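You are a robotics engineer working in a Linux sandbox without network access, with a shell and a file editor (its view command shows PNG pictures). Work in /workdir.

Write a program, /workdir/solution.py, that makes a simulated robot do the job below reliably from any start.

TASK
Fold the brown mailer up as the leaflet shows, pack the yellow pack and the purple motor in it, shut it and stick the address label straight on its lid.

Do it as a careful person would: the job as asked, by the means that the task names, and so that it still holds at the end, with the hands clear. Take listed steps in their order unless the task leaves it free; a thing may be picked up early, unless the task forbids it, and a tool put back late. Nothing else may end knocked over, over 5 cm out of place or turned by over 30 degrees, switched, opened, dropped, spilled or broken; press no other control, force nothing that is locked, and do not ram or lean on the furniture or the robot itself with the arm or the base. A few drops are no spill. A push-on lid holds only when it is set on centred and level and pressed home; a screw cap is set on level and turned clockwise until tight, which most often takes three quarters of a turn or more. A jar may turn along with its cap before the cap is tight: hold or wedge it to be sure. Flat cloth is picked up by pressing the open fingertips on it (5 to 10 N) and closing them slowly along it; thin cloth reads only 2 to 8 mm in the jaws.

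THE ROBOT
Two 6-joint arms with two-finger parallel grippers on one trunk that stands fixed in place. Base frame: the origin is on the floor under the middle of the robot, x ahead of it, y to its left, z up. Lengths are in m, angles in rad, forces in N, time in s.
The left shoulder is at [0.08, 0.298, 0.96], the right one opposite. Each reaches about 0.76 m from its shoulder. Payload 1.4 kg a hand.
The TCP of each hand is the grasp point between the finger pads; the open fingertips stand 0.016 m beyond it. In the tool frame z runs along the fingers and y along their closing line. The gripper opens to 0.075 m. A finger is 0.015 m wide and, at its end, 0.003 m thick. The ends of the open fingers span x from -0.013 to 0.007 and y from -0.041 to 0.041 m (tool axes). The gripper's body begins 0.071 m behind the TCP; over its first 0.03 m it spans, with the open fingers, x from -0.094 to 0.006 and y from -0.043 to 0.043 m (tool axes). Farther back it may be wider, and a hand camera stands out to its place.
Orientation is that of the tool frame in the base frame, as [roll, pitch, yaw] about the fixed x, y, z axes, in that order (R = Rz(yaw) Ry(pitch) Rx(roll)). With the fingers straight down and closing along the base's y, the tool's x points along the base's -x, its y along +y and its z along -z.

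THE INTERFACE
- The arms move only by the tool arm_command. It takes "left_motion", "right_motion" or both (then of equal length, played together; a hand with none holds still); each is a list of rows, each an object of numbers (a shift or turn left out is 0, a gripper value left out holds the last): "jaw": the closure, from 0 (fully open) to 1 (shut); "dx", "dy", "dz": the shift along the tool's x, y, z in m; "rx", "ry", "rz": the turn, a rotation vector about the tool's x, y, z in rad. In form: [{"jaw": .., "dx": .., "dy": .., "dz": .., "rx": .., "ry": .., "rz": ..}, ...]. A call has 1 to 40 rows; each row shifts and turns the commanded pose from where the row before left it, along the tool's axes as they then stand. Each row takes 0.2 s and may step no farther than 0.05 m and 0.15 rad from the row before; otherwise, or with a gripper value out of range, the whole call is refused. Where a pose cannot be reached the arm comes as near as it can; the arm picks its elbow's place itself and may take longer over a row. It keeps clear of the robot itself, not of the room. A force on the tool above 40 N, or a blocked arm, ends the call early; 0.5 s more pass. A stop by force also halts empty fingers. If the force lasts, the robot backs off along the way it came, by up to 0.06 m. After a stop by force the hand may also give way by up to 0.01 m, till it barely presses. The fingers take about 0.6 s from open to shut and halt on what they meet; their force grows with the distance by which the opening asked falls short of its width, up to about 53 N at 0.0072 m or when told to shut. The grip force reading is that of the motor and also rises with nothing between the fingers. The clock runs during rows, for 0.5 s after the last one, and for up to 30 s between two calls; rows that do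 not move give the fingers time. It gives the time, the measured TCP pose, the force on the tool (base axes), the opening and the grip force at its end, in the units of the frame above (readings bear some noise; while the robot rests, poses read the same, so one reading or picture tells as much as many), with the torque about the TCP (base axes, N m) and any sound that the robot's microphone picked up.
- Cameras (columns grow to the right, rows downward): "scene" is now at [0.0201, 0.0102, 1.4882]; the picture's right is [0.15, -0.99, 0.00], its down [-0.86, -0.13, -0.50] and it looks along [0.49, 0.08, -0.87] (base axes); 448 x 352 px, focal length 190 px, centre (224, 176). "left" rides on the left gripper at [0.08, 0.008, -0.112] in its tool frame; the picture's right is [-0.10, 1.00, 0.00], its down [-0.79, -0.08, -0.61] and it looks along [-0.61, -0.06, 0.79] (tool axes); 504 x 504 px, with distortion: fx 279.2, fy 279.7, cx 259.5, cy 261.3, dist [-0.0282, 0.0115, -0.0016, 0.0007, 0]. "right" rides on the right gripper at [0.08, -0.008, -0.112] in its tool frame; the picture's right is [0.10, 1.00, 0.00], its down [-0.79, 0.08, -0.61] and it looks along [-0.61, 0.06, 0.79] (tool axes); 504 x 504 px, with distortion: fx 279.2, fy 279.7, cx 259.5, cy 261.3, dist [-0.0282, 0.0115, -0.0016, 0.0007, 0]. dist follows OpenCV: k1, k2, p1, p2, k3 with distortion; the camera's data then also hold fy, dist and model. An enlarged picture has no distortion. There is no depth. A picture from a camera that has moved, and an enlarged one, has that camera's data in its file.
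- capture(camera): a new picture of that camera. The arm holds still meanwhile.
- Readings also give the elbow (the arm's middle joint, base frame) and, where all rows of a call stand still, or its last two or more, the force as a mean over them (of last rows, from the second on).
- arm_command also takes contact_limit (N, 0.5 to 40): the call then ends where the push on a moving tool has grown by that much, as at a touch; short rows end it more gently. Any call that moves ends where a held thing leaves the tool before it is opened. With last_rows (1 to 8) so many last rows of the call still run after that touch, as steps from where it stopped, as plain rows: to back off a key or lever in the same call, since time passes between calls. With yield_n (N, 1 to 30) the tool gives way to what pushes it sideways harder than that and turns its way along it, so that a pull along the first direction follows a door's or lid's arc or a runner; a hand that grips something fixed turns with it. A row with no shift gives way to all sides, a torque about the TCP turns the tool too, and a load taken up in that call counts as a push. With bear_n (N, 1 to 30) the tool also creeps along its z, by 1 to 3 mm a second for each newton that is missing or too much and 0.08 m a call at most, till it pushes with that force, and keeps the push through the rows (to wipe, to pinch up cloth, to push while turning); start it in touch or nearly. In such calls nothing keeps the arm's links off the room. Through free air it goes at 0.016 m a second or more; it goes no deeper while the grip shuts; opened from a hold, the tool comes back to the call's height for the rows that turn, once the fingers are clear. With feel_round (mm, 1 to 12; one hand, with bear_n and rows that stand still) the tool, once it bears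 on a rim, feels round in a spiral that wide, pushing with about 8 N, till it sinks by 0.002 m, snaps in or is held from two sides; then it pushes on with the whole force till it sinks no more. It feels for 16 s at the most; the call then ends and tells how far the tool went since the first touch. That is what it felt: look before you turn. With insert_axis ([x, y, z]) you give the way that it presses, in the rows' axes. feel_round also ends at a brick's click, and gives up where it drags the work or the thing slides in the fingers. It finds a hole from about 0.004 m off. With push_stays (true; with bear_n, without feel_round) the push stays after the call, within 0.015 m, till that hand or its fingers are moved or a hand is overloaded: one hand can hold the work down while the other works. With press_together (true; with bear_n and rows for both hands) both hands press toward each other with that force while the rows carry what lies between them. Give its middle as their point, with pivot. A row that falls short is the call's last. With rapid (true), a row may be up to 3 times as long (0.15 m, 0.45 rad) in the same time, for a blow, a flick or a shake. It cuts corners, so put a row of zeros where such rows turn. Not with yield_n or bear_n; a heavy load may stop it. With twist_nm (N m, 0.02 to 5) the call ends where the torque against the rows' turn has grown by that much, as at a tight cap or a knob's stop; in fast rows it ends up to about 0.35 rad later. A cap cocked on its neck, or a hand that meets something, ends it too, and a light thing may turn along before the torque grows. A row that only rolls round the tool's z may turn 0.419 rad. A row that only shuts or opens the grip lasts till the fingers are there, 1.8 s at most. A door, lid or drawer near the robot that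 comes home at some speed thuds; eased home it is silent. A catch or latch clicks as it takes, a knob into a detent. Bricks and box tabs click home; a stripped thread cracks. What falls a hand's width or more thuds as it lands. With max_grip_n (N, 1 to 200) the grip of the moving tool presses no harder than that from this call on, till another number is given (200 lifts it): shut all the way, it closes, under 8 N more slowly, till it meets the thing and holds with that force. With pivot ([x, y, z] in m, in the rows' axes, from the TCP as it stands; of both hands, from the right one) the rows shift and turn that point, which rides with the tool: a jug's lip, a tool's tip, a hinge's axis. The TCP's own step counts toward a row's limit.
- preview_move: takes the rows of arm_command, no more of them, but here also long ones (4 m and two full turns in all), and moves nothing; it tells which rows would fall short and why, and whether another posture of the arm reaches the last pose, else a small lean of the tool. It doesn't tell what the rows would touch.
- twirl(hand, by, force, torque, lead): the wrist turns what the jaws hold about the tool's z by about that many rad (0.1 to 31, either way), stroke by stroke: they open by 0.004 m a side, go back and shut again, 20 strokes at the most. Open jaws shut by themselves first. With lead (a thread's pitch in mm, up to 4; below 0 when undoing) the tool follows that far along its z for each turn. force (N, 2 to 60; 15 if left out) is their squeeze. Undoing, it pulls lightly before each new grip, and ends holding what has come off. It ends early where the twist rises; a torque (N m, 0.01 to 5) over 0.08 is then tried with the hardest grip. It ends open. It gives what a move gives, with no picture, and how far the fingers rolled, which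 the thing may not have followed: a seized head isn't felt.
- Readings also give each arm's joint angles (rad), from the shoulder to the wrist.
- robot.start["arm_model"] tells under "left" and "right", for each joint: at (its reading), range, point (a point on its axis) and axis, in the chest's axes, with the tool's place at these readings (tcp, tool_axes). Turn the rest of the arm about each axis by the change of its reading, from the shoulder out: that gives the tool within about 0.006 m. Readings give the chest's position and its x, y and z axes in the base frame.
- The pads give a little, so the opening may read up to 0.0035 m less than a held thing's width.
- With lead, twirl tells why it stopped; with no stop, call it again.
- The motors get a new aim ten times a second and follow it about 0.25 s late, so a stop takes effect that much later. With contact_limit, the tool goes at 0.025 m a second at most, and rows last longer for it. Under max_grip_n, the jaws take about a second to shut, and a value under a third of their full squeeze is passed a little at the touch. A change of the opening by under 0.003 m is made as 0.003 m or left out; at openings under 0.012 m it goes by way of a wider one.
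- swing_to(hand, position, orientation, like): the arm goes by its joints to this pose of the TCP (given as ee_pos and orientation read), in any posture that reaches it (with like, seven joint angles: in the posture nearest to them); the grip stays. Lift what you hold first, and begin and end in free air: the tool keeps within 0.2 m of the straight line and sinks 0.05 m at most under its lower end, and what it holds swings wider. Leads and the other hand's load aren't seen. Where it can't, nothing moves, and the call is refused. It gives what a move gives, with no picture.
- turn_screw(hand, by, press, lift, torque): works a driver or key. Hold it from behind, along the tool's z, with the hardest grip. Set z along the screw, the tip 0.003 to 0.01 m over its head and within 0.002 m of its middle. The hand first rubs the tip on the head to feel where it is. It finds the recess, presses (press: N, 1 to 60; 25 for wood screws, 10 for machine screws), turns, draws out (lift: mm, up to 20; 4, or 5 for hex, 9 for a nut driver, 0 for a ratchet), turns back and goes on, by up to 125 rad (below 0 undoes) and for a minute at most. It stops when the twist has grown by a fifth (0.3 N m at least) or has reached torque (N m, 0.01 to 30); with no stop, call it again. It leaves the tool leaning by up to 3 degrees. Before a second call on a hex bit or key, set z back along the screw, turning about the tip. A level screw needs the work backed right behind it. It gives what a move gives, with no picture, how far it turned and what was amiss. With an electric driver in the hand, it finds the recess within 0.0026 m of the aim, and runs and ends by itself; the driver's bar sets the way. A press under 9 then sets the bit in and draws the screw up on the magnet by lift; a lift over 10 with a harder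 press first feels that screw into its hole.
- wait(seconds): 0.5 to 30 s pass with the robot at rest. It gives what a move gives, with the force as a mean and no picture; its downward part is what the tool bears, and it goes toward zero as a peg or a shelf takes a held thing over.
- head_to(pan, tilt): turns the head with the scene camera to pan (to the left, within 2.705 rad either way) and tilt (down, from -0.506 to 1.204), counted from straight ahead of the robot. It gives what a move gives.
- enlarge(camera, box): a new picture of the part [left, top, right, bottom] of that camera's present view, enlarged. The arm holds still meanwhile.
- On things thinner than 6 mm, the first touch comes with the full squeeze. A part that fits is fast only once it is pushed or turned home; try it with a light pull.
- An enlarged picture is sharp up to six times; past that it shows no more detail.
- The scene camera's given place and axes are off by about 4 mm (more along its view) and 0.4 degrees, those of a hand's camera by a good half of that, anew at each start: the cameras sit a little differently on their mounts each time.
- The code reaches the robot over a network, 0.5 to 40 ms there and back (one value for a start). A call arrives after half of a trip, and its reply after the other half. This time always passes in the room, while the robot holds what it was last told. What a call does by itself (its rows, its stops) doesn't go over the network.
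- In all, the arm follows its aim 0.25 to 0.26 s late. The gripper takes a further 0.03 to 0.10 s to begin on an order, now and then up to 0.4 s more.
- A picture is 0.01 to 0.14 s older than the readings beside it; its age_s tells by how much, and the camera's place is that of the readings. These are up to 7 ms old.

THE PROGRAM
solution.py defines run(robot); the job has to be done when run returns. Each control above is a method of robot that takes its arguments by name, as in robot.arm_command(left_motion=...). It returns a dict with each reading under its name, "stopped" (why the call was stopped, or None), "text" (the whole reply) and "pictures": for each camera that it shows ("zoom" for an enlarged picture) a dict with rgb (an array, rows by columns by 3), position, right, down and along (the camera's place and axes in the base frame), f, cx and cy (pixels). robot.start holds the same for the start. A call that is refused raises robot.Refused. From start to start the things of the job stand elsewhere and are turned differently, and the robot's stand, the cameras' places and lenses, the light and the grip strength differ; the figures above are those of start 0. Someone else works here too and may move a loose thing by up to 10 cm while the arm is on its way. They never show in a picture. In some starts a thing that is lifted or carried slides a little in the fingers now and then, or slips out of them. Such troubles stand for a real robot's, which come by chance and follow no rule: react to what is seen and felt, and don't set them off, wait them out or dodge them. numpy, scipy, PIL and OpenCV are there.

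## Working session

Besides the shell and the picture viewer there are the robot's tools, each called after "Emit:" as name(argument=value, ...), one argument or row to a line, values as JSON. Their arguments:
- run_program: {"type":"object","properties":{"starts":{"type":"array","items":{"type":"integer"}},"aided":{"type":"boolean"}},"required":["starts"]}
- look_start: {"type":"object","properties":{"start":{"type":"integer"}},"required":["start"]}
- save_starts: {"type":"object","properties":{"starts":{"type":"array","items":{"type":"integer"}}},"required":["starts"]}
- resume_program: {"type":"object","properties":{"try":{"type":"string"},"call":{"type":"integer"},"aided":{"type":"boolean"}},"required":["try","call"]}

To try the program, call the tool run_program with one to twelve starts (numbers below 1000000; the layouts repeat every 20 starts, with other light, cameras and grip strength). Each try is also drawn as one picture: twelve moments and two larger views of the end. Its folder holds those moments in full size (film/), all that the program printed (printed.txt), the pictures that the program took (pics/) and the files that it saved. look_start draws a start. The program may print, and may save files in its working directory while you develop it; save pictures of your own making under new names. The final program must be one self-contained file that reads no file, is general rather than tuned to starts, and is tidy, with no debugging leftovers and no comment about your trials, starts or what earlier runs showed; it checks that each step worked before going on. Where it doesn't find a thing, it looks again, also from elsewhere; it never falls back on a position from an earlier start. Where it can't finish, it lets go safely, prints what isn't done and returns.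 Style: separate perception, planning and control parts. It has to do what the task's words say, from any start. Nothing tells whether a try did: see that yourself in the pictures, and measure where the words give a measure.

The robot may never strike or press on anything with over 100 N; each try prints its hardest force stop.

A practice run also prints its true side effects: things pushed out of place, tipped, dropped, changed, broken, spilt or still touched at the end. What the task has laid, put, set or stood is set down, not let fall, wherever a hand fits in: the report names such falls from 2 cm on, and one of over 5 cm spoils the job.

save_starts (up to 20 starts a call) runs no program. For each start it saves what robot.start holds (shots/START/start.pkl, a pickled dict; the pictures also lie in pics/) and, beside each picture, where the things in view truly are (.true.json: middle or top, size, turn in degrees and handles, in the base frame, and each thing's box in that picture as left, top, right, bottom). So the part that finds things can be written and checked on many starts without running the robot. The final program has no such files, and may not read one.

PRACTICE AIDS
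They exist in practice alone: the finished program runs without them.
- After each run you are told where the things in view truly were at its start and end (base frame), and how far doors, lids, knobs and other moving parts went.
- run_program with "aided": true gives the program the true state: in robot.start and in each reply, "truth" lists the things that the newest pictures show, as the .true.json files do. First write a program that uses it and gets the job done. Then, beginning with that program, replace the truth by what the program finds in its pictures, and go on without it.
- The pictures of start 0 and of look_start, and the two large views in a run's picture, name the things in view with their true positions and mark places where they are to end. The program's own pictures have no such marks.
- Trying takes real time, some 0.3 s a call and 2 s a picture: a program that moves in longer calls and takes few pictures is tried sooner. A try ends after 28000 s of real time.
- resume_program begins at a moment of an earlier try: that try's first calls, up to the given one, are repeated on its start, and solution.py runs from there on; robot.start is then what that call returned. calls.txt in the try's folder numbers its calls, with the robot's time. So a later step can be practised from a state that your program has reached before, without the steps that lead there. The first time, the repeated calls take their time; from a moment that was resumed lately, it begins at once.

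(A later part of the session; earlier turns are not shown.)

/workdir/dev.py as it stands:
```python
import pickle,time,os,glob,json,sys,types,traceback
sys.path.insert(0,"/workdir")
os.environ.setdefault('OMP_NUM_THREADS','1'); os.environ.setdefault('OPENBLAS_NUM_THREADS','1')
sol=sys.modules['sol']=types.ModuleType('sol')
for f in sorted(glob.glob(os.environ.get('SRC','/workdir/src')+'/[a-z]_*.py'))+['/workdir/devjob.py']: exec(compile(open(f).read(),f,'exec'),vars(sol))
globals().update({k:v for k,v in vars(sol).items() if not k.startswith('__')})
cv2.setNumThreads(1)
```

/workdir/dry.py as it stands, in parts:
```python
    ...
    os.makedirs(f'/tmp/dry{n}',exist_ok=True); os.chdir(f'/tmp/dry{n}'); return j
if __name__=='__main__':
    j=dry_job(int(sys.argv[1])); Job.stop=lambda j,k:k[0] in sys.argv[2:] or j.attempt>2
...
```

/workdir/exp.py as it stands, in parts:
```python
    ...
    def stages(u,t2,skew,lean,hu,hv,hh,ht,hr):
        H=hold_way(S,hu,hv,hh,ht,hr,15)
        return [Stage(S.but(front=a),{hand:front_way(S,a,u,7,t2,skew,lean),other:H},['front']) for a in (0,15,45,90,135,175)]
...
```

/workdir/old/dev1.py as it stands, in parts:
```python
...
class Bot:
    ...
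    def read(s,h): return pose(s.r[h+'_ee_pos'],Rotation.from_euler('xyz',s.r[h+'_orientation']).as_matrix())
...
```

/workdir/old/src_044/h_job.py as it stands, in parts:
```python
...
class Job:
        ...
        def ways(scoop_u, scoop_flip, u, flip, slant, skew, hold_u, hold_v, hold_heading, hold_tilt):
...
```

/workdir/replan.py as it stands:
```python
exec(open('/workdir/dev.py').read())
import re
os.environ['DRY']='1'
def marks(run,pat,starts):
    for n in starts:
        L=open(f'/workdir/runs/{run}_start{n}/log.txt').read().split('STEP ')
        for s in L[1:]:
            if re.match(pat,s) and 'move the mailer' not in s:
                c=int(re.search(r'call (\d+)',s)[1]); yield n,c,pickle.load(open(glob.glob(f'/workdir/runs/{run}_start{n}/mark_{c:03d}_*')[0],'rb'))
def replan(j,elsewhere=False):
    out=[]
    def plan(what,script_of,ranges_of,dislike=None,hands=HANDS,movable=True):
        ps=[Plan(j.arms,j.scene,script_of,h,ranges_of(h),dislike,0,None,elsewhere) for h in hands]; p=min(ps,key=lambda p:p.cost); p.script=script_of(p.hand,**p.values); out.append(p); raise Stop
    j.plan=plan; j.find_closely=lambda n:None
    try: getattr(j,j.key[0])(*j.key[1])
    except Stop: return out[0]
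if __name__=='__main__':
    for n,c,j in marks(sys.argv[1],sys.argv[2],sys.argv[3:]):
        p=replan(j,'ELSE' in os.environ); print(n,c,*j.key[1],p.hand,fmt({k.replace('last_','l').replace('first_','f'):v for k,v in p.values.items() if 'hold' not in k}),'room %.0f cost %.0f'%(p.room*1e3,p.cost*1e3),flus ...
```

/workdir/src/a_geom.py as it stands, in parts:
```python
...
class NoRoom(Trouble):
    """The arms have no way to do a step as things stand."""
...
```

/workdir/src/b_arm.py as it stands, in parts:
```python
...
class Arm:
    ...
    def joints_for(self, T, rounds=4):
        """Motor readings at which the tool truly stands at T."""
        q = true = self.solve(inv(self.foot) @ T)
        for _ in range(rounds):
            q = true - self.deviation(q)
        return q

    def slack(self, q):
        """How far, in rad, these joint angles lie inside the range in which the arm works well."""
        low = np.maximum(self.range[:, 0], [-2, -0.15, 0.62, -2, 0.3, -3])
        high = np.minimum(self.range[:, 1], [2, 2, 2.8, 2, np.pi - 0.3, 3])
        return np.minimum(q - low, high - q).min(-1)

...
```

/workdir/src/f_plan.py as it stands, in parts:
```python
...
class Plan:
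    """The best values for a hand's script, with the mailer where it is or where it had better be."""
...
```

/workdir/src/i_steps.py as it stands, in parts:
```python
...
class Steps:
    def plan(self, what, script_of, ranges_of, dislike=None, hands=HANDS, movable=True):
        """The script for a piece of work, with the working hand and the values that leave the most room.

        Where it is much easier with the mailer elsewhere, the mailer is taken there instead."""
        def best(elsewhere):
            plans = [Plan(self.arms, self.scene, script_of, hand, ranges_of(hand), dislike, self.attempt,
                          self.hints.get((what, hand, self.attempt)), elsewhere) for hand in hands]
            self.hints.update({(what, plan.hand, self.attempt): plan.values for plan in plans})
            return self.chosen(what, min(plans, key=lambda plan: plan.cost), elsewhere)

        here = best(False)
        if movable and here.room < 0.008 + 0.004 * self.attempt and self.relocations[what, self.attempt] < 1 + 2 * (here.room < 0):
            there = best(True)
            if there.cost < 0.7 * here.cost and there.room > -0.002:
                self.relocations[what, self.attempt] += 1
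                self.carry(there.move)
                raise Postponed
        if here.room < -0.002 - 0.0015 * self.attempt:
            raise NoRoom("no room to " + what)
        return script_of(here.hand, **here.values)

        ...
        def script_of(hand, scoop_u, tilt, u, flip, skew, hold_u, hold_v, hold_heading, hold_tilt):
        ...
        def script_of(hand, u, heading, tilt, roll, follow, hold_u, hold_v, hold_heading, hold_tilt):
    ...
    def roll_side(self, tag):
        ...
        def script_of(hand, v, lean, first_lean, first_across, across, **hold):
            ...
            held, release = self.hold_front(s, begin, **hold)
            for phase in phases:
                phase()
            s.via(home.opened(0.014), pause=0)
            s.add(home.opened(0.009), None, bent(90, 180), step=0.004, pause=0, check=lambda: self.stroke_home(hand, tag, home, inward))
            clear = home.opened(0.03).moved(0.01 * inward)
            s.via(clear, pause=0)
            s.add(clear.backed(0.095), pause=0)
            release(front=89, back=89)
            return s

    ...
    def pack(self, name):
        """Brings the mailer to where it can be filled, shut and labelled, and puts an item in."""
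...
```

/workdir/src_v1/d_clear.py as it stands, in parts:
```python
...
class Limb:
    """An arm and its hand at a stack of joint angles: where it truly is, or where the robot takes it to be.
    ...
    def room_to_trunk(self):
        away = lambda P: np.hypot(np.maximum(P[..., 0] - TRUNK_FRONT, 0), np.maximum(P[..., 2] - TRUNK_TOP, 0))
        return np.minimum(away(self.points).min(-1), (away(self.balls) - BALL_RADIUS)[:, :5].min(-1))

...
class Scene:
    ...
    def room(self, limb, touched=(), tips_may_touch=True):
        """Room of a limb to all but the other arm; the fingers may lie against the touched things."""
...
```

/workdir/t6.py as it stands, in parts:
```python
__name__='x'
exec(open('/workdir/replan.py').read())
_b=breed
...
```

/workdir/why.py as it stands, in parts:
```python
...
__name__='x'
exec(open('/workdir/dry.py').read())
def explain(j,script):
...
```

```bash
cd /workdir; for n in 51074 51159 51098 51161 51183 51028 51052 50193; do echo == $n; sed -n '/STEP shut_lid/,/STEP stick/p' runs/088_start$n/log.txt | sed -E 's/ (fe|be|outer|top|inner)[LR]=[^ ]+//g; s/, /,/g; s/\| pack.*//; s/front=89 //' | grep -v "stick\|bare" | cut -c1-150 | head -$([ $n = 51074 -o $n = 51159 ] && echo 30 || echo 13); done
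```

```text
== 51074
STEP shut_lid try 0 call 425 t=904
  plan shut the lid right u=0.025 across=-32.8 flip=0.313 first_lean=5 room -50 cost 9009 1s 
  plan shut the lid left u=-4.26e-05 across=5.38 flip=-1 first_lean=5 room 15 cost 6 9s ELSEWHERE 451 118 -95.1 fr
  plan move the mailer left u=-0.028 skew=-12.6 flip=1 room 9 cost 18 2s 
     1 c428 l o36 e[0,1,2] F[0,0,0] | 538 152 -107.0 front=90 back=90 wingL=91
     2 c430 l o2 e[-1,1,0] F[1,0,1] | 536 153 -107.0 back=90 wingL=91
     3 c431 l o2 e[-3,2,-6] F[1,0,-2] | 534 153 -107.0 back=90 wingL=91
     4 c432 l o2 e[-5,2,-5] F[3,0,-2] | 505 142 -103.0 back=90 wingL=91
     5 c433 l o2 e[-3,3,-4] F[2,0,-2] | 479 132 -99.0 back=90 wingL=91
     6 c434 l o2 e[-5,1,-4] F[4,0,-2] | 450 121 -94.0 back=90 wingL=91
     7 c435 l o2 e[-5,1,0] F[0,0,1] | 450 121 -94.0 front=90 back=90 wingL=91
     8 c436 l o36 e[-1,0,1] F[0,1,0] | 450 121 -94.0 front=90 back=90 wingL=91
     9 c437 l o36 e[-4,-1,-2] F[-1,-1,0] | 450 121 -94.0 front=90 back=90 tuck=54 wingL=91 wingR=96
  TROUBLE Postponed 
  look p443 445 119 -94.9 front=88 back=90 tuck=54 wingL=92 wingR=98  
STEP shut_lid try 0 call 444 t=939
  plan shut the lid left u=-4.26e-05 across=5.38 flip=-1 first_lean=5 room 16 cost 6 3s 
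  FORCED
     1 c447 l o54 e[-1,0,-1] F[3,0,2] | 450 121 -94.0 back=90 tuck=54 wingL=91 wingR=96
     2 c448 l o54 e[-3,2,-3] F[1,-1,2] | 450 121 -94.0 front=90 back=90 lid=8 tuck=92 wingL=91 wingR=96
     3 c449 l o38 e[10,1,2] F[1,0,3] | 450 121 -94.0 front=90 back=91 lid=12 tuck=123 wingL=91 wingR=95
     4 c450 l o51 e[16,-1,2] F[2,-1,2] | 450 121 -94.0 front=90 back=91 lid=17 tuck=121 wingL=91 wingR=95
     5 c451 l o51 e[17,-1,7] F[3,-1,2] | 450 121 -94.0 front=90 back=91 lid=27 tuck=121 wingL=91 wingR=95
     6 c452 l o51 e[15,-1,10] F[1,-1,4] | 451 121 -94.0 front=90 back=91 lid=36 tuck=120 wingL=91 wingR=95
     7 c453 l o54 e[19,-3,16] F[0,0,3] | 451 121 -94.0 front=90 back=91 lid=38 tuck=119 wingL=91 wingR=95
     8 c454 l o55 e[30,-3,22] F[0,1,6] | 451 121 -94.0 front=90 back=91 lid=32 tuck=120 wingL=91 wingR=95
   TEXT 455 arm_command ['stopped in row 3 (left hand): the held thing left the tool; the commanded pose is now the measured one']
     9 c456 l o54 e[41,-6,26] F[3,2,7] | 447 120 -94.0 front=90 back=91 lid=20 tuck=119 wingL=91 wingR=95
     10 c457 l o60 e[44,-6,25] F[2,2,9] | 447 120 -94.0 front=90 back=91 lid=24 tuck=118 wingL=91 wingR=95
     11 c459 l o60 e[43,-5,20] F[4,-1,12] | 446 120 -94.0 front=90 back=91 lid=25 tuck=120 wingL=91 wingR=95
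== 51159
STEP shut_lid try 0 call 474 t=1038
  plan shut the lid right u=0.0078 across=-35 flip=-1 first_lean=5 room 15 cost 11 3s 
  FORCED
     1 c477 r o55 e[1,2,-1] F[2,2,1] | 496 -14 -96.0 back=90 tuck=52 wingL=98 wingR=100
     2 c478 r o55 e[0,0,-3] F[2,0,4] | 497 -14 -96.0 front=90 back=90 lid=10 tuck=87 wingL=98 wingR=100
     3 c479 r o39 e[8,-1,5] F[0,0,5] | 497 -14 -96.0 front=90 back=91 lid=10 tuck=115 wingL=98 wingR=100
     4 c480 r o51 e[11,-2,2] F[1,1,2] | 497 -14 -96.0 front=90 back=91 lid=20 tuck=115 wingL=98 wingR=100
     5 c481 r o51 e[11,-1,5] F[-1,0,2] | 497 -14 -96.0 front=90 back=91 lid=30 tuck=115 wingL=98 wingR=100
     6 c482 r o51 e[10,-2,6] F[0,0,3] | 497 -14 -96.0 front=90 back=91 lid=40 tuck=115 wingL=98 wingR=100
     7 c483 r o54 e[9,-1,9] F[0,-1,3] | 498 -14 -96.0 front=90 back=91 lid=46 tuck=115 wingL=98 wingR=100
     8 c484 r o57 e[-5,-4,-7] F[0,0,2] | 496 -16 -97.0 front=90 back=90 lid=76 tuck=66 wingL=98 wingR=100
     9 c485 r o54 e[-7,-3,-7] F[-2,-1,3] | 496 -16 -97.0 front=90 back=91 lid=83 tuck=63 wingL=98 wingR=100
     10 c486 r o60 e[-3,-3,0] F[-4,-1,8] | 496 -16 -97.0 front=91 back=89 lid=87 tuck=55 wingL=98 wingR=100
     11 c488 r o60 e[-5,-3,-3] F[-1,1,11] | 497 -16 -97.0 front=91 back=90 lid=88 tuck=46 wingL=98 wingR=100
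     12 c489 r o60 e[-2,1,0] F[0,0,2] | 497 -16 -97.0 front=91 back=90 lid=86 tuck=52 wingL=98 wingR=100
     13 c490 r o75 e[-1,2,-4] F[0,-1,-1] | 497 -16 -97.0 front=91 back=90 lid=54 tuck=53 wingL=98 wingR=100
     14 c491 r o75 e[-1,2,-4] F[-1,0,-1] | 497 -16 -97.0 front=91 back=90 lid=54 tuck=53 wingL=98 wingR=100
  look p493 493 -10 -96.6 front=88 back=90 lid=54 tuck=65 wingL=99 wingR=101  
STEP shut_lid try 1 call 494 t=1072
  plan shut the lid right u=6.21e-06 across=-10.7 flip=-0.632 first_lean=-4 room 17 cost 3 3s 
     1 c497 r o55 e[0,3,3] F[-1,0,1] | 497 -16 -97.0 front=91 back=91 lid=53 tuck=56 wingL=98 wingR=100
     2 c498 r o55 e[0,1,-5] F[-4,-2,0] | 497 -16 -97.0 front=91 back=90 lid=53 tuck=84 wingL=98 wingR=100
     3 c499 r o39 e[-1,-1,-4] F[-3,-2,0] | 508 -16 -96.0 front=91 back=90 lid=58 tuck=89 wingL=98 wingR=100
     4 c500 r o42 e[0,-1,-3] F[-2,-1,1] | 508 -16 -96.0 front=91 back=90 lid=58 tuck=88 wingL=98 wingR=100
     5 c501 r o42 e[0,-1,-3] F[-3,0,2] | 508 -16 -96.0 front=91 back=90 lid=58 tuck=88 wingL=98 wingR=100
     6 c502 r o42 e[-1,0,-7] F[3,3,0] | 509 -17 -96.0 front=91 back=88 lid=69 tuck=87 wingL=98 wingR=100
     7 c503 r o49 e[-1,-1,-3] F[0,1,1] | 509 -17 -96.0 front=91 back=89 lid=74 tuck=85 wingL=98 wingR=100
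     8 c504 r o45 e[-6,-1,-11] F[0,0,0] | 509 -17 -96.0 front=91 back=90 lid=83 tuck=66 wingL=98 wingR=100
     9 c505 r o55 e[-3,-1,-6] F[0,-1,2] | 510 -17 -96.0 front=91 back=90 lid=86 tuck=61 wingL=98 wingR=100
     10 c506 r o60 e[-2,-3,0] F[-1,0,6] | 510 -17 -96.0 front=91 back=90 lid=86 tuck=55 wingL=98 wingR=100
== 51098
STEP shut_lid try 0 call 423 t=889
  plan shut the lid left u=-5.15e-07 across=30.5 flip=0.0612 first_lean=5 room 17 cost 9 3s 
  FORCED
     1 c426 l o55 e[2,-1,1] F[2,-1,0] | 484 20 -82.0 back=90 tuck=50 wingL=98 wingR=99
     2 c427 l o55 e[3,0,0] F[1,0,4] | 484 20 -82.0 front=91 back=91 lid=12 tuck=85 wingL=98 wingR=99
     3 c428 l o38 e[6,1,6] F[1,0,5] | 484 20 -82.0 front=91 back=91 lid=13 tuck=115 wingL=98 wingR=99
     4 c429 l o51 e[9,1,1] F[1,-2,3] | 484 20 -82.0 front=91 back=91 lid=23 tuck=115 wingL=98 wingR=99
     5 c430 l o51 e[9,2,3] F[0,-1,2] | 484 20 -82.0 front=91 back=91 lid=34 tuck=115 wingL=98 wingR=99
     6 c431 l o51 e[9,1,5] F[1,0,3] | 484 20 -82.0 front=91 back=91 lid=44 tuck=115 wingL=98 wingR=99
     7 c432 l o54 e[9,0,8] F[-1,0,3] | 485 20 -82.0 front=91 back=91 lid=50 tuck=115 wingL=98 wingR=99
     8 c433 l o54 e[-1,2,-6] F[-1,1,2] | 485 20 -82.0 back=90 lid=77 tuck=101 wingL=98 wingR=99
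     9 c434 l o54 e[-4,3,-7] F[-1,2,2] | 485 20 -82.0 back=90 lid=88 tuck=93 wingL=98 wingR=99
     10 c435 l o60 e[-3,4,-4] F[-1,0,4] | 485 20 -82.0 back=90 lid=93 tuck=88 wingL=98 wingR=99
== 51161
STEP shut_lid try 0 call 444 t=969
  plan shut the lid left u=-0.025 across=35 flip=0.442 first_lean=5 room 9 cost 16 3s 
  FORCED
     1 c447 l o56 e[0,1,-1] F[-1,1,0] | 517 29 -85.0 front=91 back=90 tuck=52 wingL=102 wingR=100
     2 c448 l o56 e[2,2,0] F[0,-1,4] | 517 29 -85.0 front=91 back=91 lid=11 tuck=83 wingL=102 wingR=100
     3 c449 l o38 e[4,3,4] F[1,1,6] | 517 29 -85.0 front=90 back=91 lid=14 tuck=115 wingL=102 wingR=100
     4 c450 l o51 e[10,3,2] F[2,-2,3] | 517 29 -85.0 front=90 back=91 lid=22 tuck=115 wingL=102 wingR=100
     5 c451 l o51 e[10,2,5] F[0,0,3] | 518 28 -85.0 front=90 back=91 lid=32 tuck=115 wingL=102 wingR=100
     6 c452 l o51 e[10,2,7] F[0,-1,2] | 518 28 -85.0 front=90 back=91 lid=42 tuck=115 wingL=102 wingR=100
     7 c453 l o54 e[8,1,8] F[-1,1,4] | 518 28 -85.0 front=90 back=91 lid=49 tuck=115 wingL=102 wingR=100
     8 c454 l o57 e[4,0,1] F[0,-2,4] | 518 28 -85.0 back=91 lid=67 tuck=105 wingL=102 wingR=100
     9 c455 l o54 e[-2,4,-7] F[0,0,2] | 518 28 -85.0 back=91 lid=86 tuck=93 wingL=102 wingR=100
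     10 c456 l o60 e[-3,5,-5] F[0,0,4] | 518 28 -85.0 back=91 lid=92 tuck=88 wingL=102 wingR=100
== 51183
STEP shut_lid try 0 call 465 t=930
  plan shut the lid right u=0.025 across=-35 flip=0.203 first_lean=5 room 6 cost 38 3s 
  plan shut the lid left u=2.49e-05 across=0.0592 flip=0.906 first_lean=5 room 14 cost 6 9s ELSEWHERE 395 146 -90.3 fr
  plan move the mailer right u=-0.0324 skew=36.4 flip=-0.0617 room 12 cost 6 2s 
     1 c468 r o36 e[-2,1,5] F[-2,-1,-1] | 522 24 -87.0 front=90 back=90 wingL=101
     2 c470 r o2 e[-1,2,4] F[0,-1,1] | 522 24 -87.0 front=90 back=90 wingL=101
     3 c471 r o2 e[-1,-1,-1] F[3,1,-1] | 521 24 -86.0 front=90 back=90 wingL=101
     4 c472 r o2 e[0,-2,-1] F[1,0,0] | 484 62 -88.0 front=90 back=90 wingL=101
     5 c473 r o2 e[-3,-4,0] F[0,-1,-1] | 441 102 -89.0 back=90 wingL=101
     6 c474 r o2 e[-1,-3,-1] F[-1,-4,-1] | 406 147 -90.0 back=90 wingL=101
     7 c475 r o2 e[-2,-3,5] F[-1,-2,1] | 406 147 -90.0 front=90 back=90 wingL=101
     8 c476 r o36 e[-1,2,7] F[0,0,1] | 406 147 -90.0 front=90 back=90 wingL=100
     9 c477 r o36 e[0,2,-1] F[1,2,0] | 406 147 -90.0 front=90 back=89 wingL=100 wingR=100
== 51028
STEP shut_lid try 0 call 404 t=854
  plan shut the lid left u=-5.91e-07 across=32.6 flip=0.965 first_lean=5 room 17 cost 9 4s 
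  FORCED
     1 c407 l o55 e[2,1,-2] F[2,-1,1] | 494 30 -82.0 back=90 tuck=51 wingL=97 wingR=100
     2 c408 l o55 e[4,1,0] F[-2,2,3] | 494 30 -82.0 front=90 back=90 lid=11 tuck=86 wingL=97 wingR=100
     3 c409 l o38 e[4,2,5] F[-1,-1,4] | 494 30 -82.0 front=90 back=91 lid=15 tuck=115 wingL=97 wingR=100
     4 c410 l o51 e[10,3,2] F[0,-1,3] | 494 30 -82.0 front=90 back=91 lid=23 tuck=115 wingL=97 wingR=100
     5 c411 l o51 e[9,3,2] F[0,0,4] | 494 30 -82.0 front=90 back=91 lid=33 tuck=115 wingL=97 wingR=100
     6 c412 l o51 e[9,3,4] F[0,0,3] | 494 30 -82.0 front=90 back=91 lid=44 tuck=115 wingL=97 wingR=100
     7 c413 l o55 e[10,2,7] F[-2,0,3] | 495 30 -82.0 front=90 back=91 lid=50 tuck=115 wingL=97 wingR=100
     8 c414 l o55 e[1,3,-3] F[0,-1,0] | 495 30 -82.0 back=90 lid=75 tuck=102 wingL=97 wingR=100
     9 c415 l o55 e[-2,3,-7] F[-1,2,3] | 495 30 -82.0 back=91 lid=86 tuck=93 wingL=97 wingR=100
     10 c416 l o58 e[0,4,-4] F[0,1,4] | 495 30 -82.0 back=91 lid=92 tuck=88 wingL=97 wingR=100
== 51052
STEP shut_lid try 0 call 406 t=868
  plan shut the lid left u=-1.4e-06 across=30.9 flip=1 first_lean=5 room 17 cost 9 3s 
     1 c409 l o55 e[2,0,-1] F[2,0,1] | 484 19 -82.0 back=90 tuck=52 wingL=97 wingR=100
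     2 c410 l o55 e[1,1,-1] F[2,-2,4] | 484 19 -82.0 front=90 back=90 lid=10 tuck=89 wingL=97 wingR=100
     3 c411 l o39 e[7,2,6] F[0,0,6] | 484 19 -82.0 front=90 back=91 lid=12 tuck=115 wingL=97 wingR=100
     4 c412 l o39 e[7,3,9] F[-3,0,6] | 484 19 -82.0 front=90 back=91 lid=22 tuck=115 wingL=97 wingR=100
     5 c413 l o39 e[4,2,7] F[-2,0,4] | 484 19 -82.0 front=90 back=91 lid=37 tuck=115 wingL=97 wingR=100
     6 c414 l o39 e[2,1,5] F[-3,1,4] | 484 19 -82.0 front=90 back=90 lid=51 tuck=115 wingL=97 wingR=100
     7 c415 l o42 e[3,1,4] F[-2,0,4] | 486 19 -82.0 front=90 back=89 lid=62 tuck=115 wingL=97 wingR=100
     8 c416 l o45 e[-3,4,-6] F[0,1,1] | 486 19 -82.0 front=90 back=90 lid=79 tuck=100 wingL=97 wingR=100
     9 c417 l o55 e[-2,5,-6] F[0,0,2] | 486 19 -82.0 back=90 lid=87 tuck=94 wingL=97 wingR=100
     10 c418 l o58 e[0,7,-4] F[-1,1,3] | 486 19 -82.0 back=90 lid=93 tuck=88 wingL=97 wingR=100
     11 c420 l o61 e[-4,5,-5] F[0,1,11] | 486 19 -82.0 back=90 lid=93 tuck=88 wingL=97 wingR=100
== 50193
STEP shut_lid try 0 call 452 t=976
  plan shut the lid left u=-0.00607 across=35 flip=0.382 first_lean=5 room 15 cost 11 4s 
     11 c456 l o61 e[-3,4,-5] F[0,0,10] | 503 14 -84.0 back=90 lid=93 tuck=88 wingL=99 wingR=97
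     12 c457 l o61 e[2,3,-1] F[-3,1,0] | 503 14 -84.0 back=89 lid=93 tuck=88 wingL=99 wingR=97
     14 c458 l o74 e[1,2,-4] F[-1,0,-3] | 503 14 -84.0 back=89 lid=93 tuck=88 wingL=99 wingR=97
  look p460 505 21 -83.9 front=90 back=91 lid=90 tuck=90 wingL=100 wingR=98  
```

```bash
cd /workdir && cat > lg.sh <<'E'
#!/bin/bash
# lg.sh RUN_startN 'from regex' 'to regex' [lines] : compact part of a log
sed -n "/$2/,/$3/p" runs/$1/log.txt | sed -E 's/ (fe|be|outer|top|inner)[LR]=(8[5-9]|9[0-5])\b//g; s/, /,/g; s/ (front|back)=(8[89]|9[01])\b//g' | cut -c1-${C:-170} | head -${4:-40}
E
chmod +x lg.sh; C=215 ./lg.sh 088_start51004 'STEP pack motor' 'STOP' 200 | grep -v "^     [0-9]" | head -50; ./lg.sh 088_start51074 'STEP fold_wing' 'STEP fold_tuck' 60 | grep "plan fold\|look\|wing.=1[3-9]"; for d in runs/08[568]_*; do grep -h "plan fold the wing\|wing.=1[3-9]" $d/log.txt | awk '/plan/{p=$0} /wing.=1[3-9]/{match($0,/wing.=1[3-9]./); w=substr($0,RSTART,RLENGTH); split(p,a," "); printf "%s ",w}'; grep -h "look.*wingR=[891]" $d/log.txt | head -1 | grep -o "wing.=[0-9]*" | tr '\n' ' '; echo -n "; "; done | sed 's/wing.=//g'
```

```text
STEP pack motor try 0 call 371 t=768
  close p372 packIN 34 11 93 (3 1 -2) motor 262 401 130 (-2 -0 1) feeder 387 -125 -91 (3 2 -1)
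  plan move the motor left quarter=1.27 tilt=24.5 lean=7.38 turn=-0.00771 about=1 room 0 cost 77 1s 
  confirm 0.11 p376
   route left None 1.3s
   route left None 1.3s
  close p391 packIN 34 11 93 (3 1 -2) motor 259 399 129 (-2 -1 -1) feeder 387 -125 -91 (3 2 -1)
  plan move the motor left quarter=2.4 tilt=23 lean=-7.74 turn=-26.5 about=-0.143 room 13 cost 10 4s 
  confirm 0.07 p395
  look p408 468 143 -90.3  | packIN 35 11 93 (3 1 -2) motor 284 548 160 (-3 -1 8) feeder 387 -125 -90 (3 2 1)
STEP pack motor try 1 call 409 t=820
  close p410 packIN 35 11 93 (3 1 -2) motor 283 546 154 (-4 -3 2) feeder 387 -125 -90 (3 2 1)
  plan move the motor left quarter=1.67 tilt=24.4 lean=0.0102 turn=0.054 about=0.534 room 0 cost 72 1s 
  confirm 0.12 p414
   route left None 1.9s
   route left None 1.9s
  close p429 packIN 35 11 93 (3 1 -2) motor 282 543 155 (-3 -2 1) feeder 387 -125 -90 (3 2 1)
  plan move the motor left quarter=2.28 tilt=21.4 lean=-0.0046 turn=-25.3 about=0.789 room 11 cost 7 5s 
  confirm 0.13 p433
  look p447 468 143 -90.4  | packIN 34 11 93 (3 1 -2) motor 283 549 155 (-3 -1 2) feeder 387 -125 -91 (3 2 -1)
STEP pack motor try 2 call 448 t=873
  close p449 packIN 34 11 93 (3 1 -2) motor 283 548 155 (-3 -2 2) feeder 387 -125 -91 (3 2 -1)
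  plan move the motor left quarter=1.41 tilt=24.5 lean=0.00228 turn=0.0179 about=1 room 0 cost 73 1s 
  confirm 0.13 p453
   route left None 1.8s
   route left None 1.8s
  close p470 packIN 34 11 93 (3 1 -2) motor 281 545 154 (-3 -2 -0) feeder 387 -125 -91 (3 2 -1)
  plan move the motor left quarter=2.06 tilt=22.1 lean=-0.0102 turn=-25.7 about=1 room 12 cost 6 5s 
  confirm 0.12 p474
  look p490 468 143 -90.2  | packIN 34 11 93 (3 1 -2) motor 282 547 160 (-3 -4 7) feeder 387 -125 -90 (3 2 1)
STEP pack motor try 3 call 491 t=928
  close p492 packIN 34 11 93 (3 1 -2) motor 282 548 155 (-3 -3 1) feeder 387 -125 -90 (3 2 1)
  plan move the motor left quarter=1.65 tilt=24.4 lean=-0.0268 turn=-0.0091 about=-1 room 0 cost 72 2s 
  confirm 0.10 p496
   route left None 2.0s
   route left None 2.0s
  close p511 packIN 34 11 93 (3 1 -2) motor 280 545 155 (-3 -3 1) feeder 387 -125 -90 (3 2 1)
  plan move the motor left quarter=3.48 tilt=22 lean=-0.0396 turn=-25.8 about=0.782 room 11 cost 7 6s 
  confirm 0.12 p515
  look p533 468 144 -90.3  | packIN 35 11 93 (3 1 -2) motor 285 551 160 (-3 -1 5) feeder 387 -125 -91 (3 2 -1)
STEP pack motor try 4 call 534 t=983
STOP ('pack',('motor',)) t=983 cpu=214
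  plan fold the wingL left hold_u=0.0405 hold_skew=34.5 hold_flip=-0.829 heading=4.63 tilt=37.3 roll=-76.8 last_heading=58.6 last_tilt=63.6 last_roll=-79 turn_at=89.7 v=0
     11 c383 l o0 e[7,4,6] F[-2,1,2] r o2 e[0,-4,-1] F[-1,-1,14] | 478 22 -90.0 lid=-6 wingL=154
  look p386 473 22 -90.5 tuck=-16 feL=96 wingL=91 wingR=-10  | packIN 35 4 93 (-0 -1 0) motorIN -26 2 -89 (-0 -1 -0) feeder 491 -330 -90 (-3 1 -0)
  plan fold the wingR right hold_u=0.028 hold_skew=-12.1 hold_flip=0.926 heading=140 tilt=70 roll=-144 last_heading=167 last_tilt=74.9 last_roll=73.2 turn_at=77.1 v=0.163
     11 c396 r o0 e[8,-4,4] F[-2,-1,0] l o2 e[-2,0,2] F[-1,1,14] | 476 23 -90.0 back=87 lid=-7 wingR=162
  look p399 471 22 -90.5 tuck=-16 feL=96 wingL=92 wingR=94  | packIN 35 4 93 (-1 -0 -1) motorIN -26 4 -90 (0 -0 -0) feeder 491 -330 -90 (-3 1 -0)
158 168 8 ; 162 171 97 95 ; 153 160 8 ; ; 167 169 172 172 172 98 86 ; 164 162 98 96 ; 166 168 99 96 ; 168 168 100 101 ;  163 163 8 ; 165 165 98 96 ;  166 172 99 99 ; 13  162 164 8 ; ; 162 165 95 97 ; 164 171 98 96 ; 167 163 99 95 ; 166 165 100 97 ; 167 171 100 100 ; 167 167 98 98 ; 167 165 99 98 ; 166 169 99 96 ; 166 166 105 97 ; 165 168 8 ; ; 167 163 99 97 ; 162 168 97 95 ; ; 164 168 98 95 ; 163 168 97 97 ; 154 162 8 ; 165 166 98 95 ; 166 170 99 87 ; 158 172 94 94 ; 165 168 98 96 ; 172 169 102 96 ; 169 168 101 96 ; 
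```

```bash
cd /workdir && sed -n '/def move_item/,/does not go in/p' src/i_steps.py; ./lg.sh 088_start51004 'STEP pack motor try 0' 'close p391' 14 | tail -10; cat > t15.py <<'E'
exec(open('replan.py').read().split("if __name__")[0])
exec(open('why.py').read().split("dry.py').read())")[1].split('def plan')[0])
for _,c,j in marks('088','pack motor try [01]',[51004]):
    p=replan(j); s=p.script; print(fmt(p.values),p.room); explain(j,s); a=j.arms['left']
    for k in (4,5,6):
        st=s.stages[k]; w=st.ways['left']; q=a.joints_for(w.T); L=Limb(a,q[None],0,load=s.stages[5].load)
        print(k,st.free,deg(q).round(),'slack',a.slack(q).round(2),'scene',s.stages[5].scene.room(L,tips_may_touch=False),'trunk',L.room_to_trunk(),w.T[:3,3])
E
timeout 550 python t15.py | cut -c1-330
```

```text
    def move_item(self, name, goal, turns, inside):
        """Takes the pack or the motor and sets it down at a pose, turned by an angle out of a range."""
        scene, item = self.scene, ITEMS[name]
        start, rest = scene.blocks[name][0], scene.placed(name, None)

        def script_of(hand, quarter, tilt, lean, turn, about):
            every = 2 if inside else item["every"]
            quarter = np.floor(quarter / every) * every
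            width = np.max(item["widths"][np.int32(quarter) % 2])

            def holding(frame, lean, spare):
                R = rot(vec(0, 0, quarter * np.pi / 2)) @ rot(vec(0, rad(tilt), 0)) @ rot(vec(rad(lean), 0, 0)) @ aim(0, 0, 0)
                w = way(frame, item["grip"], R, min(width + spare, FULL_OPENING), TIP - 0.005 * Z)
                spared = np.vstack([block_points(*block, 0.008) for block in rest.blocks.values()])
                w.room = np.minimum(0.008 + 3 * hand_room(w.T, apply(frame, item["spared"]), width, False).min(-1),
                                    0.004 + hand_room(w.T, spared, w.opening, False).min(-1))
                return w

            end = goal @ pose(R=rot(vec(0, 0, rad(turn + item["alike"] * (about > 0)))))
            grip, held, put = holding(start, lean, 0.028), holding(start, 0 * lean, 0), holding(end, 0 * lean, 0.006)
            s = Script(hand, rest, anchored=True)
            s.add(grip.backed(0.06))
            s.via(grip.backed(0.05), pause=0, check=lambda: scene.holds(name) or self.confirm(hand, name, start))
            s.add(grip, step=0.012, settle=True)
            s.via(grip.opened(0), pause=0.5, grip=item["squeeze"], check=lambda: self.took(s, name, width))
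            s.add(held.opened(0).moved(0.02 * Z), step=0.008, pause=0)
            s.anchored = not inside
            s.add(put.opened(0).moved((0.085 if inside else 0.02) * Z), free=True, load=(inv(held.T) @ start, SIZES[name]))
            if inside:
                s.via(put.opened(0).moved(0.08 * Z), pause=0, check=self.check_unmoved)
                s.via(put.opened(0).moved(0.048 * Z), step=0.012, pause=0, check=self.arrived(hand, 0.009, f"the {name} does not go in"))
  close p372 packIN 34 11 93 (3 1 -2) motor 262 401 130 (-2 -0 1) feeder 387 -125 -91 (3 2 -1)
  plan move the motor left quarter=1.27 tilt=24.5 lean=7.38 turn=-0.00771 about=1 room 0 cost 77 1s 
     1 c375 l o54 e[-1,1,1] F[0,0,-1] | 470 148 -90.0
  confirm 0.11 p376
     2 c378 l o54 e[0,0,-1] F[-1,1,2] | 470 148 -90.0
     3 c380 l o26 e[1,1,0] F[0,-1,1] | 470 148 -90.0
     4 c381 l o26 e[-2,-2,-3] F[1,1,-2] | 470 148 -90.0
   route left None 1.3s
   route left None 1.3s
  close p391 packIN 34 11 93 (3 1 -2) motor 259 399 129 (-2 -1 -1) feeder 387 -125 -91 (3 2 -1)
quarter=0.846 tilt=24.5 lean=7.26 turn=-0.0288 about=-0.506 0.0
    2: lscene=0; 4: lscene=0; 10: lscene=7; 13: lscene=0
4 False [-43.   5. 147.  26.  66. -91.] slack 0.23 scene [0.] trunk [0.] [0.247  0.4191 0.794 ]
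5 True [ 24.  11. 121.  21. 100.  22.] slack 0.34 scene [0.0122] trunk [0.1067] [0.3975 0.1686 0.862 ]
6 False [ 24.  12. 121.  20. 100.  22.] slack 0.35 scene [0.0122] trunk [0.1047] [0.3975 0.1686 0.857 ]
quarter=0.00832 tilt=24.4 lean=-0.027 turn=0.0129 about=-0.365 0.0
    2: lscene=0; 4: lscene=0; 10: lscene=7; 13: lscene=0
4 False [-59.  22. 124.  26.  67. -78.] slack 0.53 scene [0.] trunk [0.] [0.2614 0.5561 0.794 ]
5 True [ 24.  11. 121.  21. 100.  22.] slack 0.34 scene [0.0122] trunk [0.1067] [0.3974 0.1688 0.862 ]
6 False [ 24.  12. 121.  20. 100.  22.] slack 0.35 scene [0.0122] trunk [0.1047] [0.3974 0.1688 0.857 ]
```

```bash
cd /workdir && sed -n 14,221p src/e_clear.py
```

```text
BEHIND_BOARD = 0.05        # the leaflet stands this far behind the board
PLENTY, WANTED_ROOM = 0.03, 0.02


def coordinates(T, P):
    """The x, y and z that points have in the frames of a stack of poses."""
    into = np.float32(inv(T)[..., :3, :])
    return np.moveaxis(into[..., :3] @ np.float32(np.swapaxes(P, -1, -2)) + into[..., 3:], -2, 0)


def hand_room(T, P, opening, tips_may_touch=True):
    """Room between points and a hand at these poses."""
    x, y, z = coordinates(T, P)
    y, s = np.abs(y), 0.016 - z
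    across = y - np.float32(opening / 2)
    room = np.maximum(np.maximum(np.maximum(-s, s - FINGER_LENGTH), x - 0.007),
                      np.maximum((-0.01 - FINGER_SPREAD * s - x) * 0.73, np.maximum((across - FINGER_END - FINGER_WEDGE * s) * 0.96, -across)))
    if tips_may_touch:
        room += np.clip(0.014 - 0.3 * s, 0, 0.014) * (1 + np.maximum(room, 0) / 0.004)
    behind = s > (0.055 if tips_may_touch else 0)
    x, y, s = x[behind], y[behind], s[behind]
    body = np.maximum(np.maximum(np.abs(x + 0.044) - 0.05, y - 0.044), np.abs(s - 0.102) - 0.015)
    housing = np.maximum(np.sqrt((x + 0.044) ** 2 + y * y) - 0.032, np.abs(s - 0.16) - 0.05)
    camera = np.sqrt((x - 0.082) ** 2 + y * y + (s - 0.132) ** 2) - 0.026
    stalk = np.maximum(np.sqrt(y * y + (s - 0.136) ** 2) - 0.012, np.abs(x - 0.03) - 0.05)
    room[behind] = np.min([room[behind], body, housing, camera, stalk], 0)
    return room


def finger_corners(opening, s):
    """The outer corners of both fingers, s behind their ends."""
    return [(0.007 - k * (0.017 + FINGER_SPREAD * s), sign * (opening / 2 + FINGER_END + FINGER_WEDGE * s), 0.016 - s)
            for k in (0, 1) for sign in (-1, 1)]


def hand_parts(opening):
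    """The corners of each finger and of the hand's body."""
    fingers = np.array(finger_corners(opening, 0) + finger_corners(opening, FINGER_LENGTH))
    fingers = np.vstack([fingers, np.clip(fingers, (-1, -opening / 2 - 1e-6, -1), (1, opening / 2 + 1e-6, 1))])
    return fingers[fingers[:, 1] < 0], fingers[fingers[:, 1] > 0], block((-0.094, -0.048, -0.13), (0.006, 0.048, -0.071))


def hand_points(opening):
    """Points on the surface of a hand, in the tool frame."""
    P = [p for s in (0, 0.02, 0.04, 0.06, 0.08) for p in finger_corners(opening, s)]
    P += [(x, y, z) for x in (-0.094, -0.044, 0.006) for y in (-0.044, 0, 0.044) for z in (-0.071, -0.101)]
    P += [(0.032 * cos(a) - 0.044, 0.032 * sin(a), z) for a in range(0, 360, 60) for z in (-0.13, -0.17)]
    P += [(0.082 + 0.017 * a, 0.02 * b, -0.116 + 0.017 * c) for a in (-1, 1) for b in (-1, 1) for c in (-1, 1)]
    return np.array(P + [(0.02, 0, -0.12), (0.05, 0, -0.12)])


class Limb:
    """An arm and its hand at a stack of joint angles: where it truly is, or where the robot takes it to be.

    The load is a block in the tool frame."""

    def __init__(self, arm, q, opening, truly=True, load=None):
        self.q, self.opening, self.load = q, opening, load
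        foot = arm.foot if truly else np.eye(4)
        T, P, A = arm.chain(q + arm.deviation(q) if truly else q)
        self.T = foot @ T
        elbow, knuckle, wrist, across = P[:, 2], P[:, 3], P[:, 4], A[:, 1]
        ahead, back = (wrist - knuckle) / WRIST, (elbow - knuckle) / FOREARM
        self.balls = apply(foot, knuckle[:, None] + np.hstack([
            WRIST_BALLS[:, :2] @ np.stack([ahead, np.cross(ahead, across)], 1),
            FOREARM_BALLS[:, :2] @ np.stack([back, np.cross(across, back)], 1)]))
        self.points = apply(self.T, hand_points(opening))

    def carried(self, T):
        limb = copy.copy(self)
        limb.T, limb.balls, limb.points = T @ self.T, apply(T, self.balls), apply(T, self.points)
        return limb

    def room_to_points(self, P, tips_may_touch=True):
        room = np.full(len(self.q), PLENTY)
        if self.load and len(P):
            room = np.minimum(room, block_room(self.T @ self.load[0], self.load[1], P))
        near = P[((P > self.points.min(0).min(0) - PLENTY) & (P < self.points.max(0).max(0) + PLENTY)).all(1)]
        if len(near):
            room = np.minimum(room, hand_room(self.T, near, self.opening, tips_may_touch).min(-1))
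        for k in np.flatnonzero(self.balls[..., 2].min(0) - BALL_RADIUS - PLENTY < P[:, 2].max(initial=0)):
            ball = self.balls[:, k]
            room = np.minimum(room, np.sqrt(np.abs((dot(P, P) - 2 * ball @ P.T).min(1) + dot(ball, ball))) - BALL_RADIUS[k])
        return room

    def room_to_floor(self, z):
        tips = np.clip(0.02 - 0.4 * (TIP[2] - hand_points(self.opening)[:, 2]), 0, 1) + 3 * np.minimum(self.points[..., 2] - z + 0.004, 0)
        low = np.minimum((self.points[..., 2] + tips).min(-1), (self.balls[..., 2] - BALL_RADIUS).min(-1))
        return (np.minimum(low, apply(self.T, block_points(*self.load, 1))[..., 2].min(-1)) if self.load else low) - z

    def room_to_trunk(self):
        away = lambda P: np.hypot(np.maximum(P[..., 0] - TRUNK_FRONT, 0), np.maximum(P[..., 2] - TRUNK_TOP, 0))
        return np.minimum(away(self.points).min(-1), (away(self.balls) - BALL_RADIUS)[:, :5].min(-1))

    def room_to_limb(self, other):
        apart = self.balls[:, :, None] - other.balls[:, None]
        room = [(np.sqrt(dot(apart, apart)) - BALL_RADIUS - BALL_RADIUS[:, None]).min((1, 2))]
        for a, b in ((self, other), (other, self)):
            room += [hand_room(a.T, b.points, a.opening, False).min(-1) + 0.004,
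                     (hand_room(a.T, b.balls, a.opening, False) - BALL_RADIUS).min(-1)]
        return np.min(room, 0) - 0.002

    def pierces(self, panels):
        """Whether a finger goes through one of the panels, which lie at these poses."""
        edges = apply(self.T, finger_corners(self.opening, 0.012) + finger_corners(self.opening, FINGER_LENGTH))
        through = np.zeros(len(self.q), bool)
        for name, T in panels.items():
            a, b = np.split(((edges.reshape(-1, 3) - T[:3, 3]) @ T[:3, :3]).reshape(edges.shape), 2, 1)
            crossing = a[..., 2] * b[..., 2] < 0
            if crossing.any():
                a, b = a[crossing], b[crossing]
                through[np.nonzero(crossing)[0][beyond(OUTLINES[name], a + (b - a) * a[:, 2:] / (a - b)[:, 2:]) < -0.002]] = True
        return through


def block_points(T, size, gap=0.016):
    """Points on the sides and the top of a block whose middle is at pose T."""
    grid = np.stack(np.meshgrid(*[np.linspace(-0.5, 0.5, int(s / gap) + 2) for s in size]), -1).reshape(-1, 3)
    return apply(T, grid[(np.abs(grid[:, :2]).max(1) > 0.499) | (grid[:, 2] > 0.499)] * size)


def block_room(T, size, P):
    return np.max([np.abs(along) - length / 2 for along, length in zip(coordinates(T, P), size)], 0).min(-1)


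class Scene:
    """What is known of the workplace: the mailer's pose and fold angles, and the blocks around it."""

    def __init__(self, box, angles, blocks, floor, board=None):
        self.box, self.blocks, self.floor, self.board = box, dict(blocks), floor, board
        self.angles = {**dict.fromkeys(HINGES, 0.0), **angles}

    def but(self, box=None, **angles):
        return Scene(self.box if box is None else box, {**self.angles, **angles}, self.blocks, self.floor, self.board)

    def laid_flat(self):
        """The scene once the base, if it stands tipped about its back crease, is pressed down."""
        level = pose(np.r_[apply(self.box, BACK_CREASE)[:2], self.floor], rot(Z * yaw_of(self.box)))
        return self.but(level @ pose(-BACK_CREASE))

    def panel(self, name):
        return self.box @ panel_pose(name, self.angles)

    @cached_property
    def points(self):
        return {name: apply(self.panel(name), P) for name, P in PANEL_POINTS.items()}

    @cached_property
    def raised(self):
        """The poses of the panels that stand up from the board."""
        return {name: self.panel(name) for name, P in self.points.items() if P[:, 2].max() > self.floor + 0.004}

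    @cached_property
    def _distances(self):
        shapes = [(apply(self.panel(name), P) - self.box[:3, 3])[:, :2] * 500 + 250 for name, P in PANEL_CORNERS.items()]
        outside = np.uint8(paint((500, 500), shapes) == 0)
        return (cv2.distanceTransform(outside, cv2.DIST_L2, 5) - cv2.distanceTransform(1 - outside, cv2.DIST_L2, 5)) / 500

    def off_mailer(self, P):
        """How far points lie outside the mailer, as seen from above."""
        return sample(self._distances, (P - self.box[:3, 3])[..., :2] * 500 + 250)

    def on_board(self, P):
        return -beyond(self.board[:, :2], P)

    def holds(self, name):
        return name in self.blocks and beyond(OUTLINES["base"], apply(inv(self.box), self.blocks[name][0][:3, 3])) < 0

    def with_mailer_moved(self, T):
        blocks = {name: (T @ at if self.holds(name) else at, size) for name, (at, size) in self.blocks.items()}
        return Scene(T @ self.box, self.angles, blocks, self.floor, self.board)

    def room_to_move(self, moved):
        """Room of the mailer to the things around it and to the board's rim after each of these moves."""
        things = np.vstack([block_points(*block) for name, block in self.blocks.items() if not self.holds(name)])
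        corners = apply(moved, np.vstack([apply(self.panel(name), P) for name, P in PANEL_CORNERS.items()]))
        return np.min([self.off_mailer(apply(inv(moved), things[things[:, 2] < self.floor + 0.005])).min(-1),
                       self.on_board(corners[:, :4]).min(-1), corners[..., 0].min(-1) - TRUNK_FRONT,
                       self.board[:, 0].max() + BEHIND_BOARD - corners[..., 0].max(-1)], 0)

    def room_on_the_way(self, moves):
        """The same along a series of moves, which may begin in a tight spot."""
        before, *between, after = map(self.room_to_move, moves)
        return np.minimum(after, np.min(between, 0) + 0.008 - np.minimum(before, 0.004))

    def placed(self, name, T):
        """The scene with a block at another pose, or without it."""
        blocks = {**self.blocks, name: (T, SIZES[name])}
        return Scene(self.box, self.angles, {k: block for k, block in blocks.items() if block[0] is not None}, self.floor, self.board)

    def room(self, limb, touched=(), tips_may_touch=True, moved=None):
        """Room of a limb to all but the other arm; the fingers may lie against the touched things.

        The mailer may be taken as moved, differently for each of the limb's postures."""
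        room = np.minimum(limb.room_to_floor(self.floor), limb.room_to_trunk())
        if self.board is not None:
            tips = limb.points[:, :4]
            room = np.min([room, self.board[:, 0].max() + BEHIND_BOARD - limb.points[..., 0].max(-1),
                           np.where(tips[..., 2] < self.floor + 0.006, self.on_board(tips) + 0.03, PLENTY).min(-1)], 0)
        near, apart, things = ([np.zeros((0, 3))] for _ in range(3))
        things += [block_points(*block) for name, block in self.blocks.items() if name not in touched and not self.holds(name)]
        apart += [block_points(*block) for name, block in self.blocks.items() if self.holds(name)]
        for name in self.raised:
            (near if name in touched else apart).append(self.points[name][self.points[name][:, 2] > self.floor + 0.004])
        room = np.minimum(room, limb.room_to_points(np.vstack(things), tips_may_touch))
        limb = limb if moved is None else limb.carried(inv(moved))
        return np.min([room, limb.room_to_points(np.vstack(apart), tips_may_touch), limb.room_to_points(np.vstack(near)) + 0.012,
                       np.where(limb.pierces({name: T for name, T in self.raised.items() if name not in touched}), -0.005, PLENTY)], 0)
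```

```bash
cd /workdir && grep -n "TRUNK" src/*.py | head -3 | cut -c1-200; grep -h -o "would meet [a-z' ]*\|the robot's [a-z]* " runs/0*/log.txt | sort | uniq -c; cat > t15.py <<'E'
exec(open('replan.py').read().split("if __name__")[0])
exec(open('why.py').read().split("dry.py').read())")[1].split('def plan')[0])
for _,c,j in marks('088','pack motor try [01]',[51004]):
  def plan(what,script_of,ranges_of,dislike=None,hands=HANDS,movable=True):
    for q in (0,2):
      for t in ((-58,0),(0,58)):
        p=Plan(j.arms,j.scene,script_of,'left',{**ranges_of('left'),'quarter':(q,q),'tilt':t},dislike,0,None); print(fmt(p.values),'room %.0f cost %.0f'%(p.room*1e3,p.cost*1e3)); explain(j,script_of('left',**p.values))
    raise Stop
  j.plan=plan; j.find_closely=lambda n:None; j.carry=lambda m:(_ for _ in ()).throw(NoRoom())
  try: j.pack('motor')
  except Stop: print()
E
timeout 550 python t15.py | cut -c1-230
```

```text
src/e_clear.py:13:TRUNK_FRONT, TRUNK_TOP = 0.17, 0.865
src/e_clear.py:105:        away = lambda P: np.hypot(np.maximum(P[..., 0] - TRUNK_FRONT, 0), np.maximum(P[..., 2] - TRUNK_TOP, 0))
src/e_clear.py:191:                       self.on_board(corners[:, :4]).min(-1), corners[..., 0].min(-1) - TRUNK_FRONT,
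     29 would meet the other arm
      5 would meet the robot's body
quarter=0 tilt=-19.8 lean=15.3 turn=-116 about=0.837 room -6 cost 111
    2: lscene=9 lown=4; 10: lscene=-6 lown=-1; 11: lscene=8; 13: lown=4
quarter=0 tilt=24.5 lean=7.35 turn=0.0352 about=-0.834 room 0 cost 77
    2: lscene=0; 4: lscene=0; 10: lscene=7; 13: lscene=0
quarter=2 tilt=-7.97 lean=-15.9 turn=79.3 about=-0.967 room -0 cost 117
    2: lscene=0; 4: lscene=0; 5: lscene=9; 10: lscene=3 lown=-0; 11: lscene=7; 13: lscene=0
quarter=2 tilt=20.2 lean=-9.88 turn=90.3 about=0.765 room -14 cost 137
    5: lscene=4; 10: lscene=-14 lown=7; 11: lscene=3

quarter=0 tilt=-19.4 lean=15.6 turn=-116 about=0.948 room -6 cost 110
    2: lscene=8 lown=4; 10: lscene=-6 lown=-0; 11: lscene=8; 13: lown=4
quarter=0 tilt=24.4 lean=0.0387 turn=0.0205 about=0.683 room 0 cost 73
    2: lscene=0; 4: lscene=0; 10: lscene=7; 13: lscene=0
quarter=2 tilt=-7.9 lean=-12.2 turn=79.3 about=-0.19 room -0 cost 117
    2: lscene=0; 4: lscene=0; 5: lscene=9; 10: lscene=3 lown=-0; 11: lscene=7; 13: lscene=0
quarter=2 tilt=12.8 lean=-16.7 turn=70.2 about=0.348 room -12 cost 134
    5: lscene=4; 10: lscene=-12 lown=1; 11: lscene=5
```

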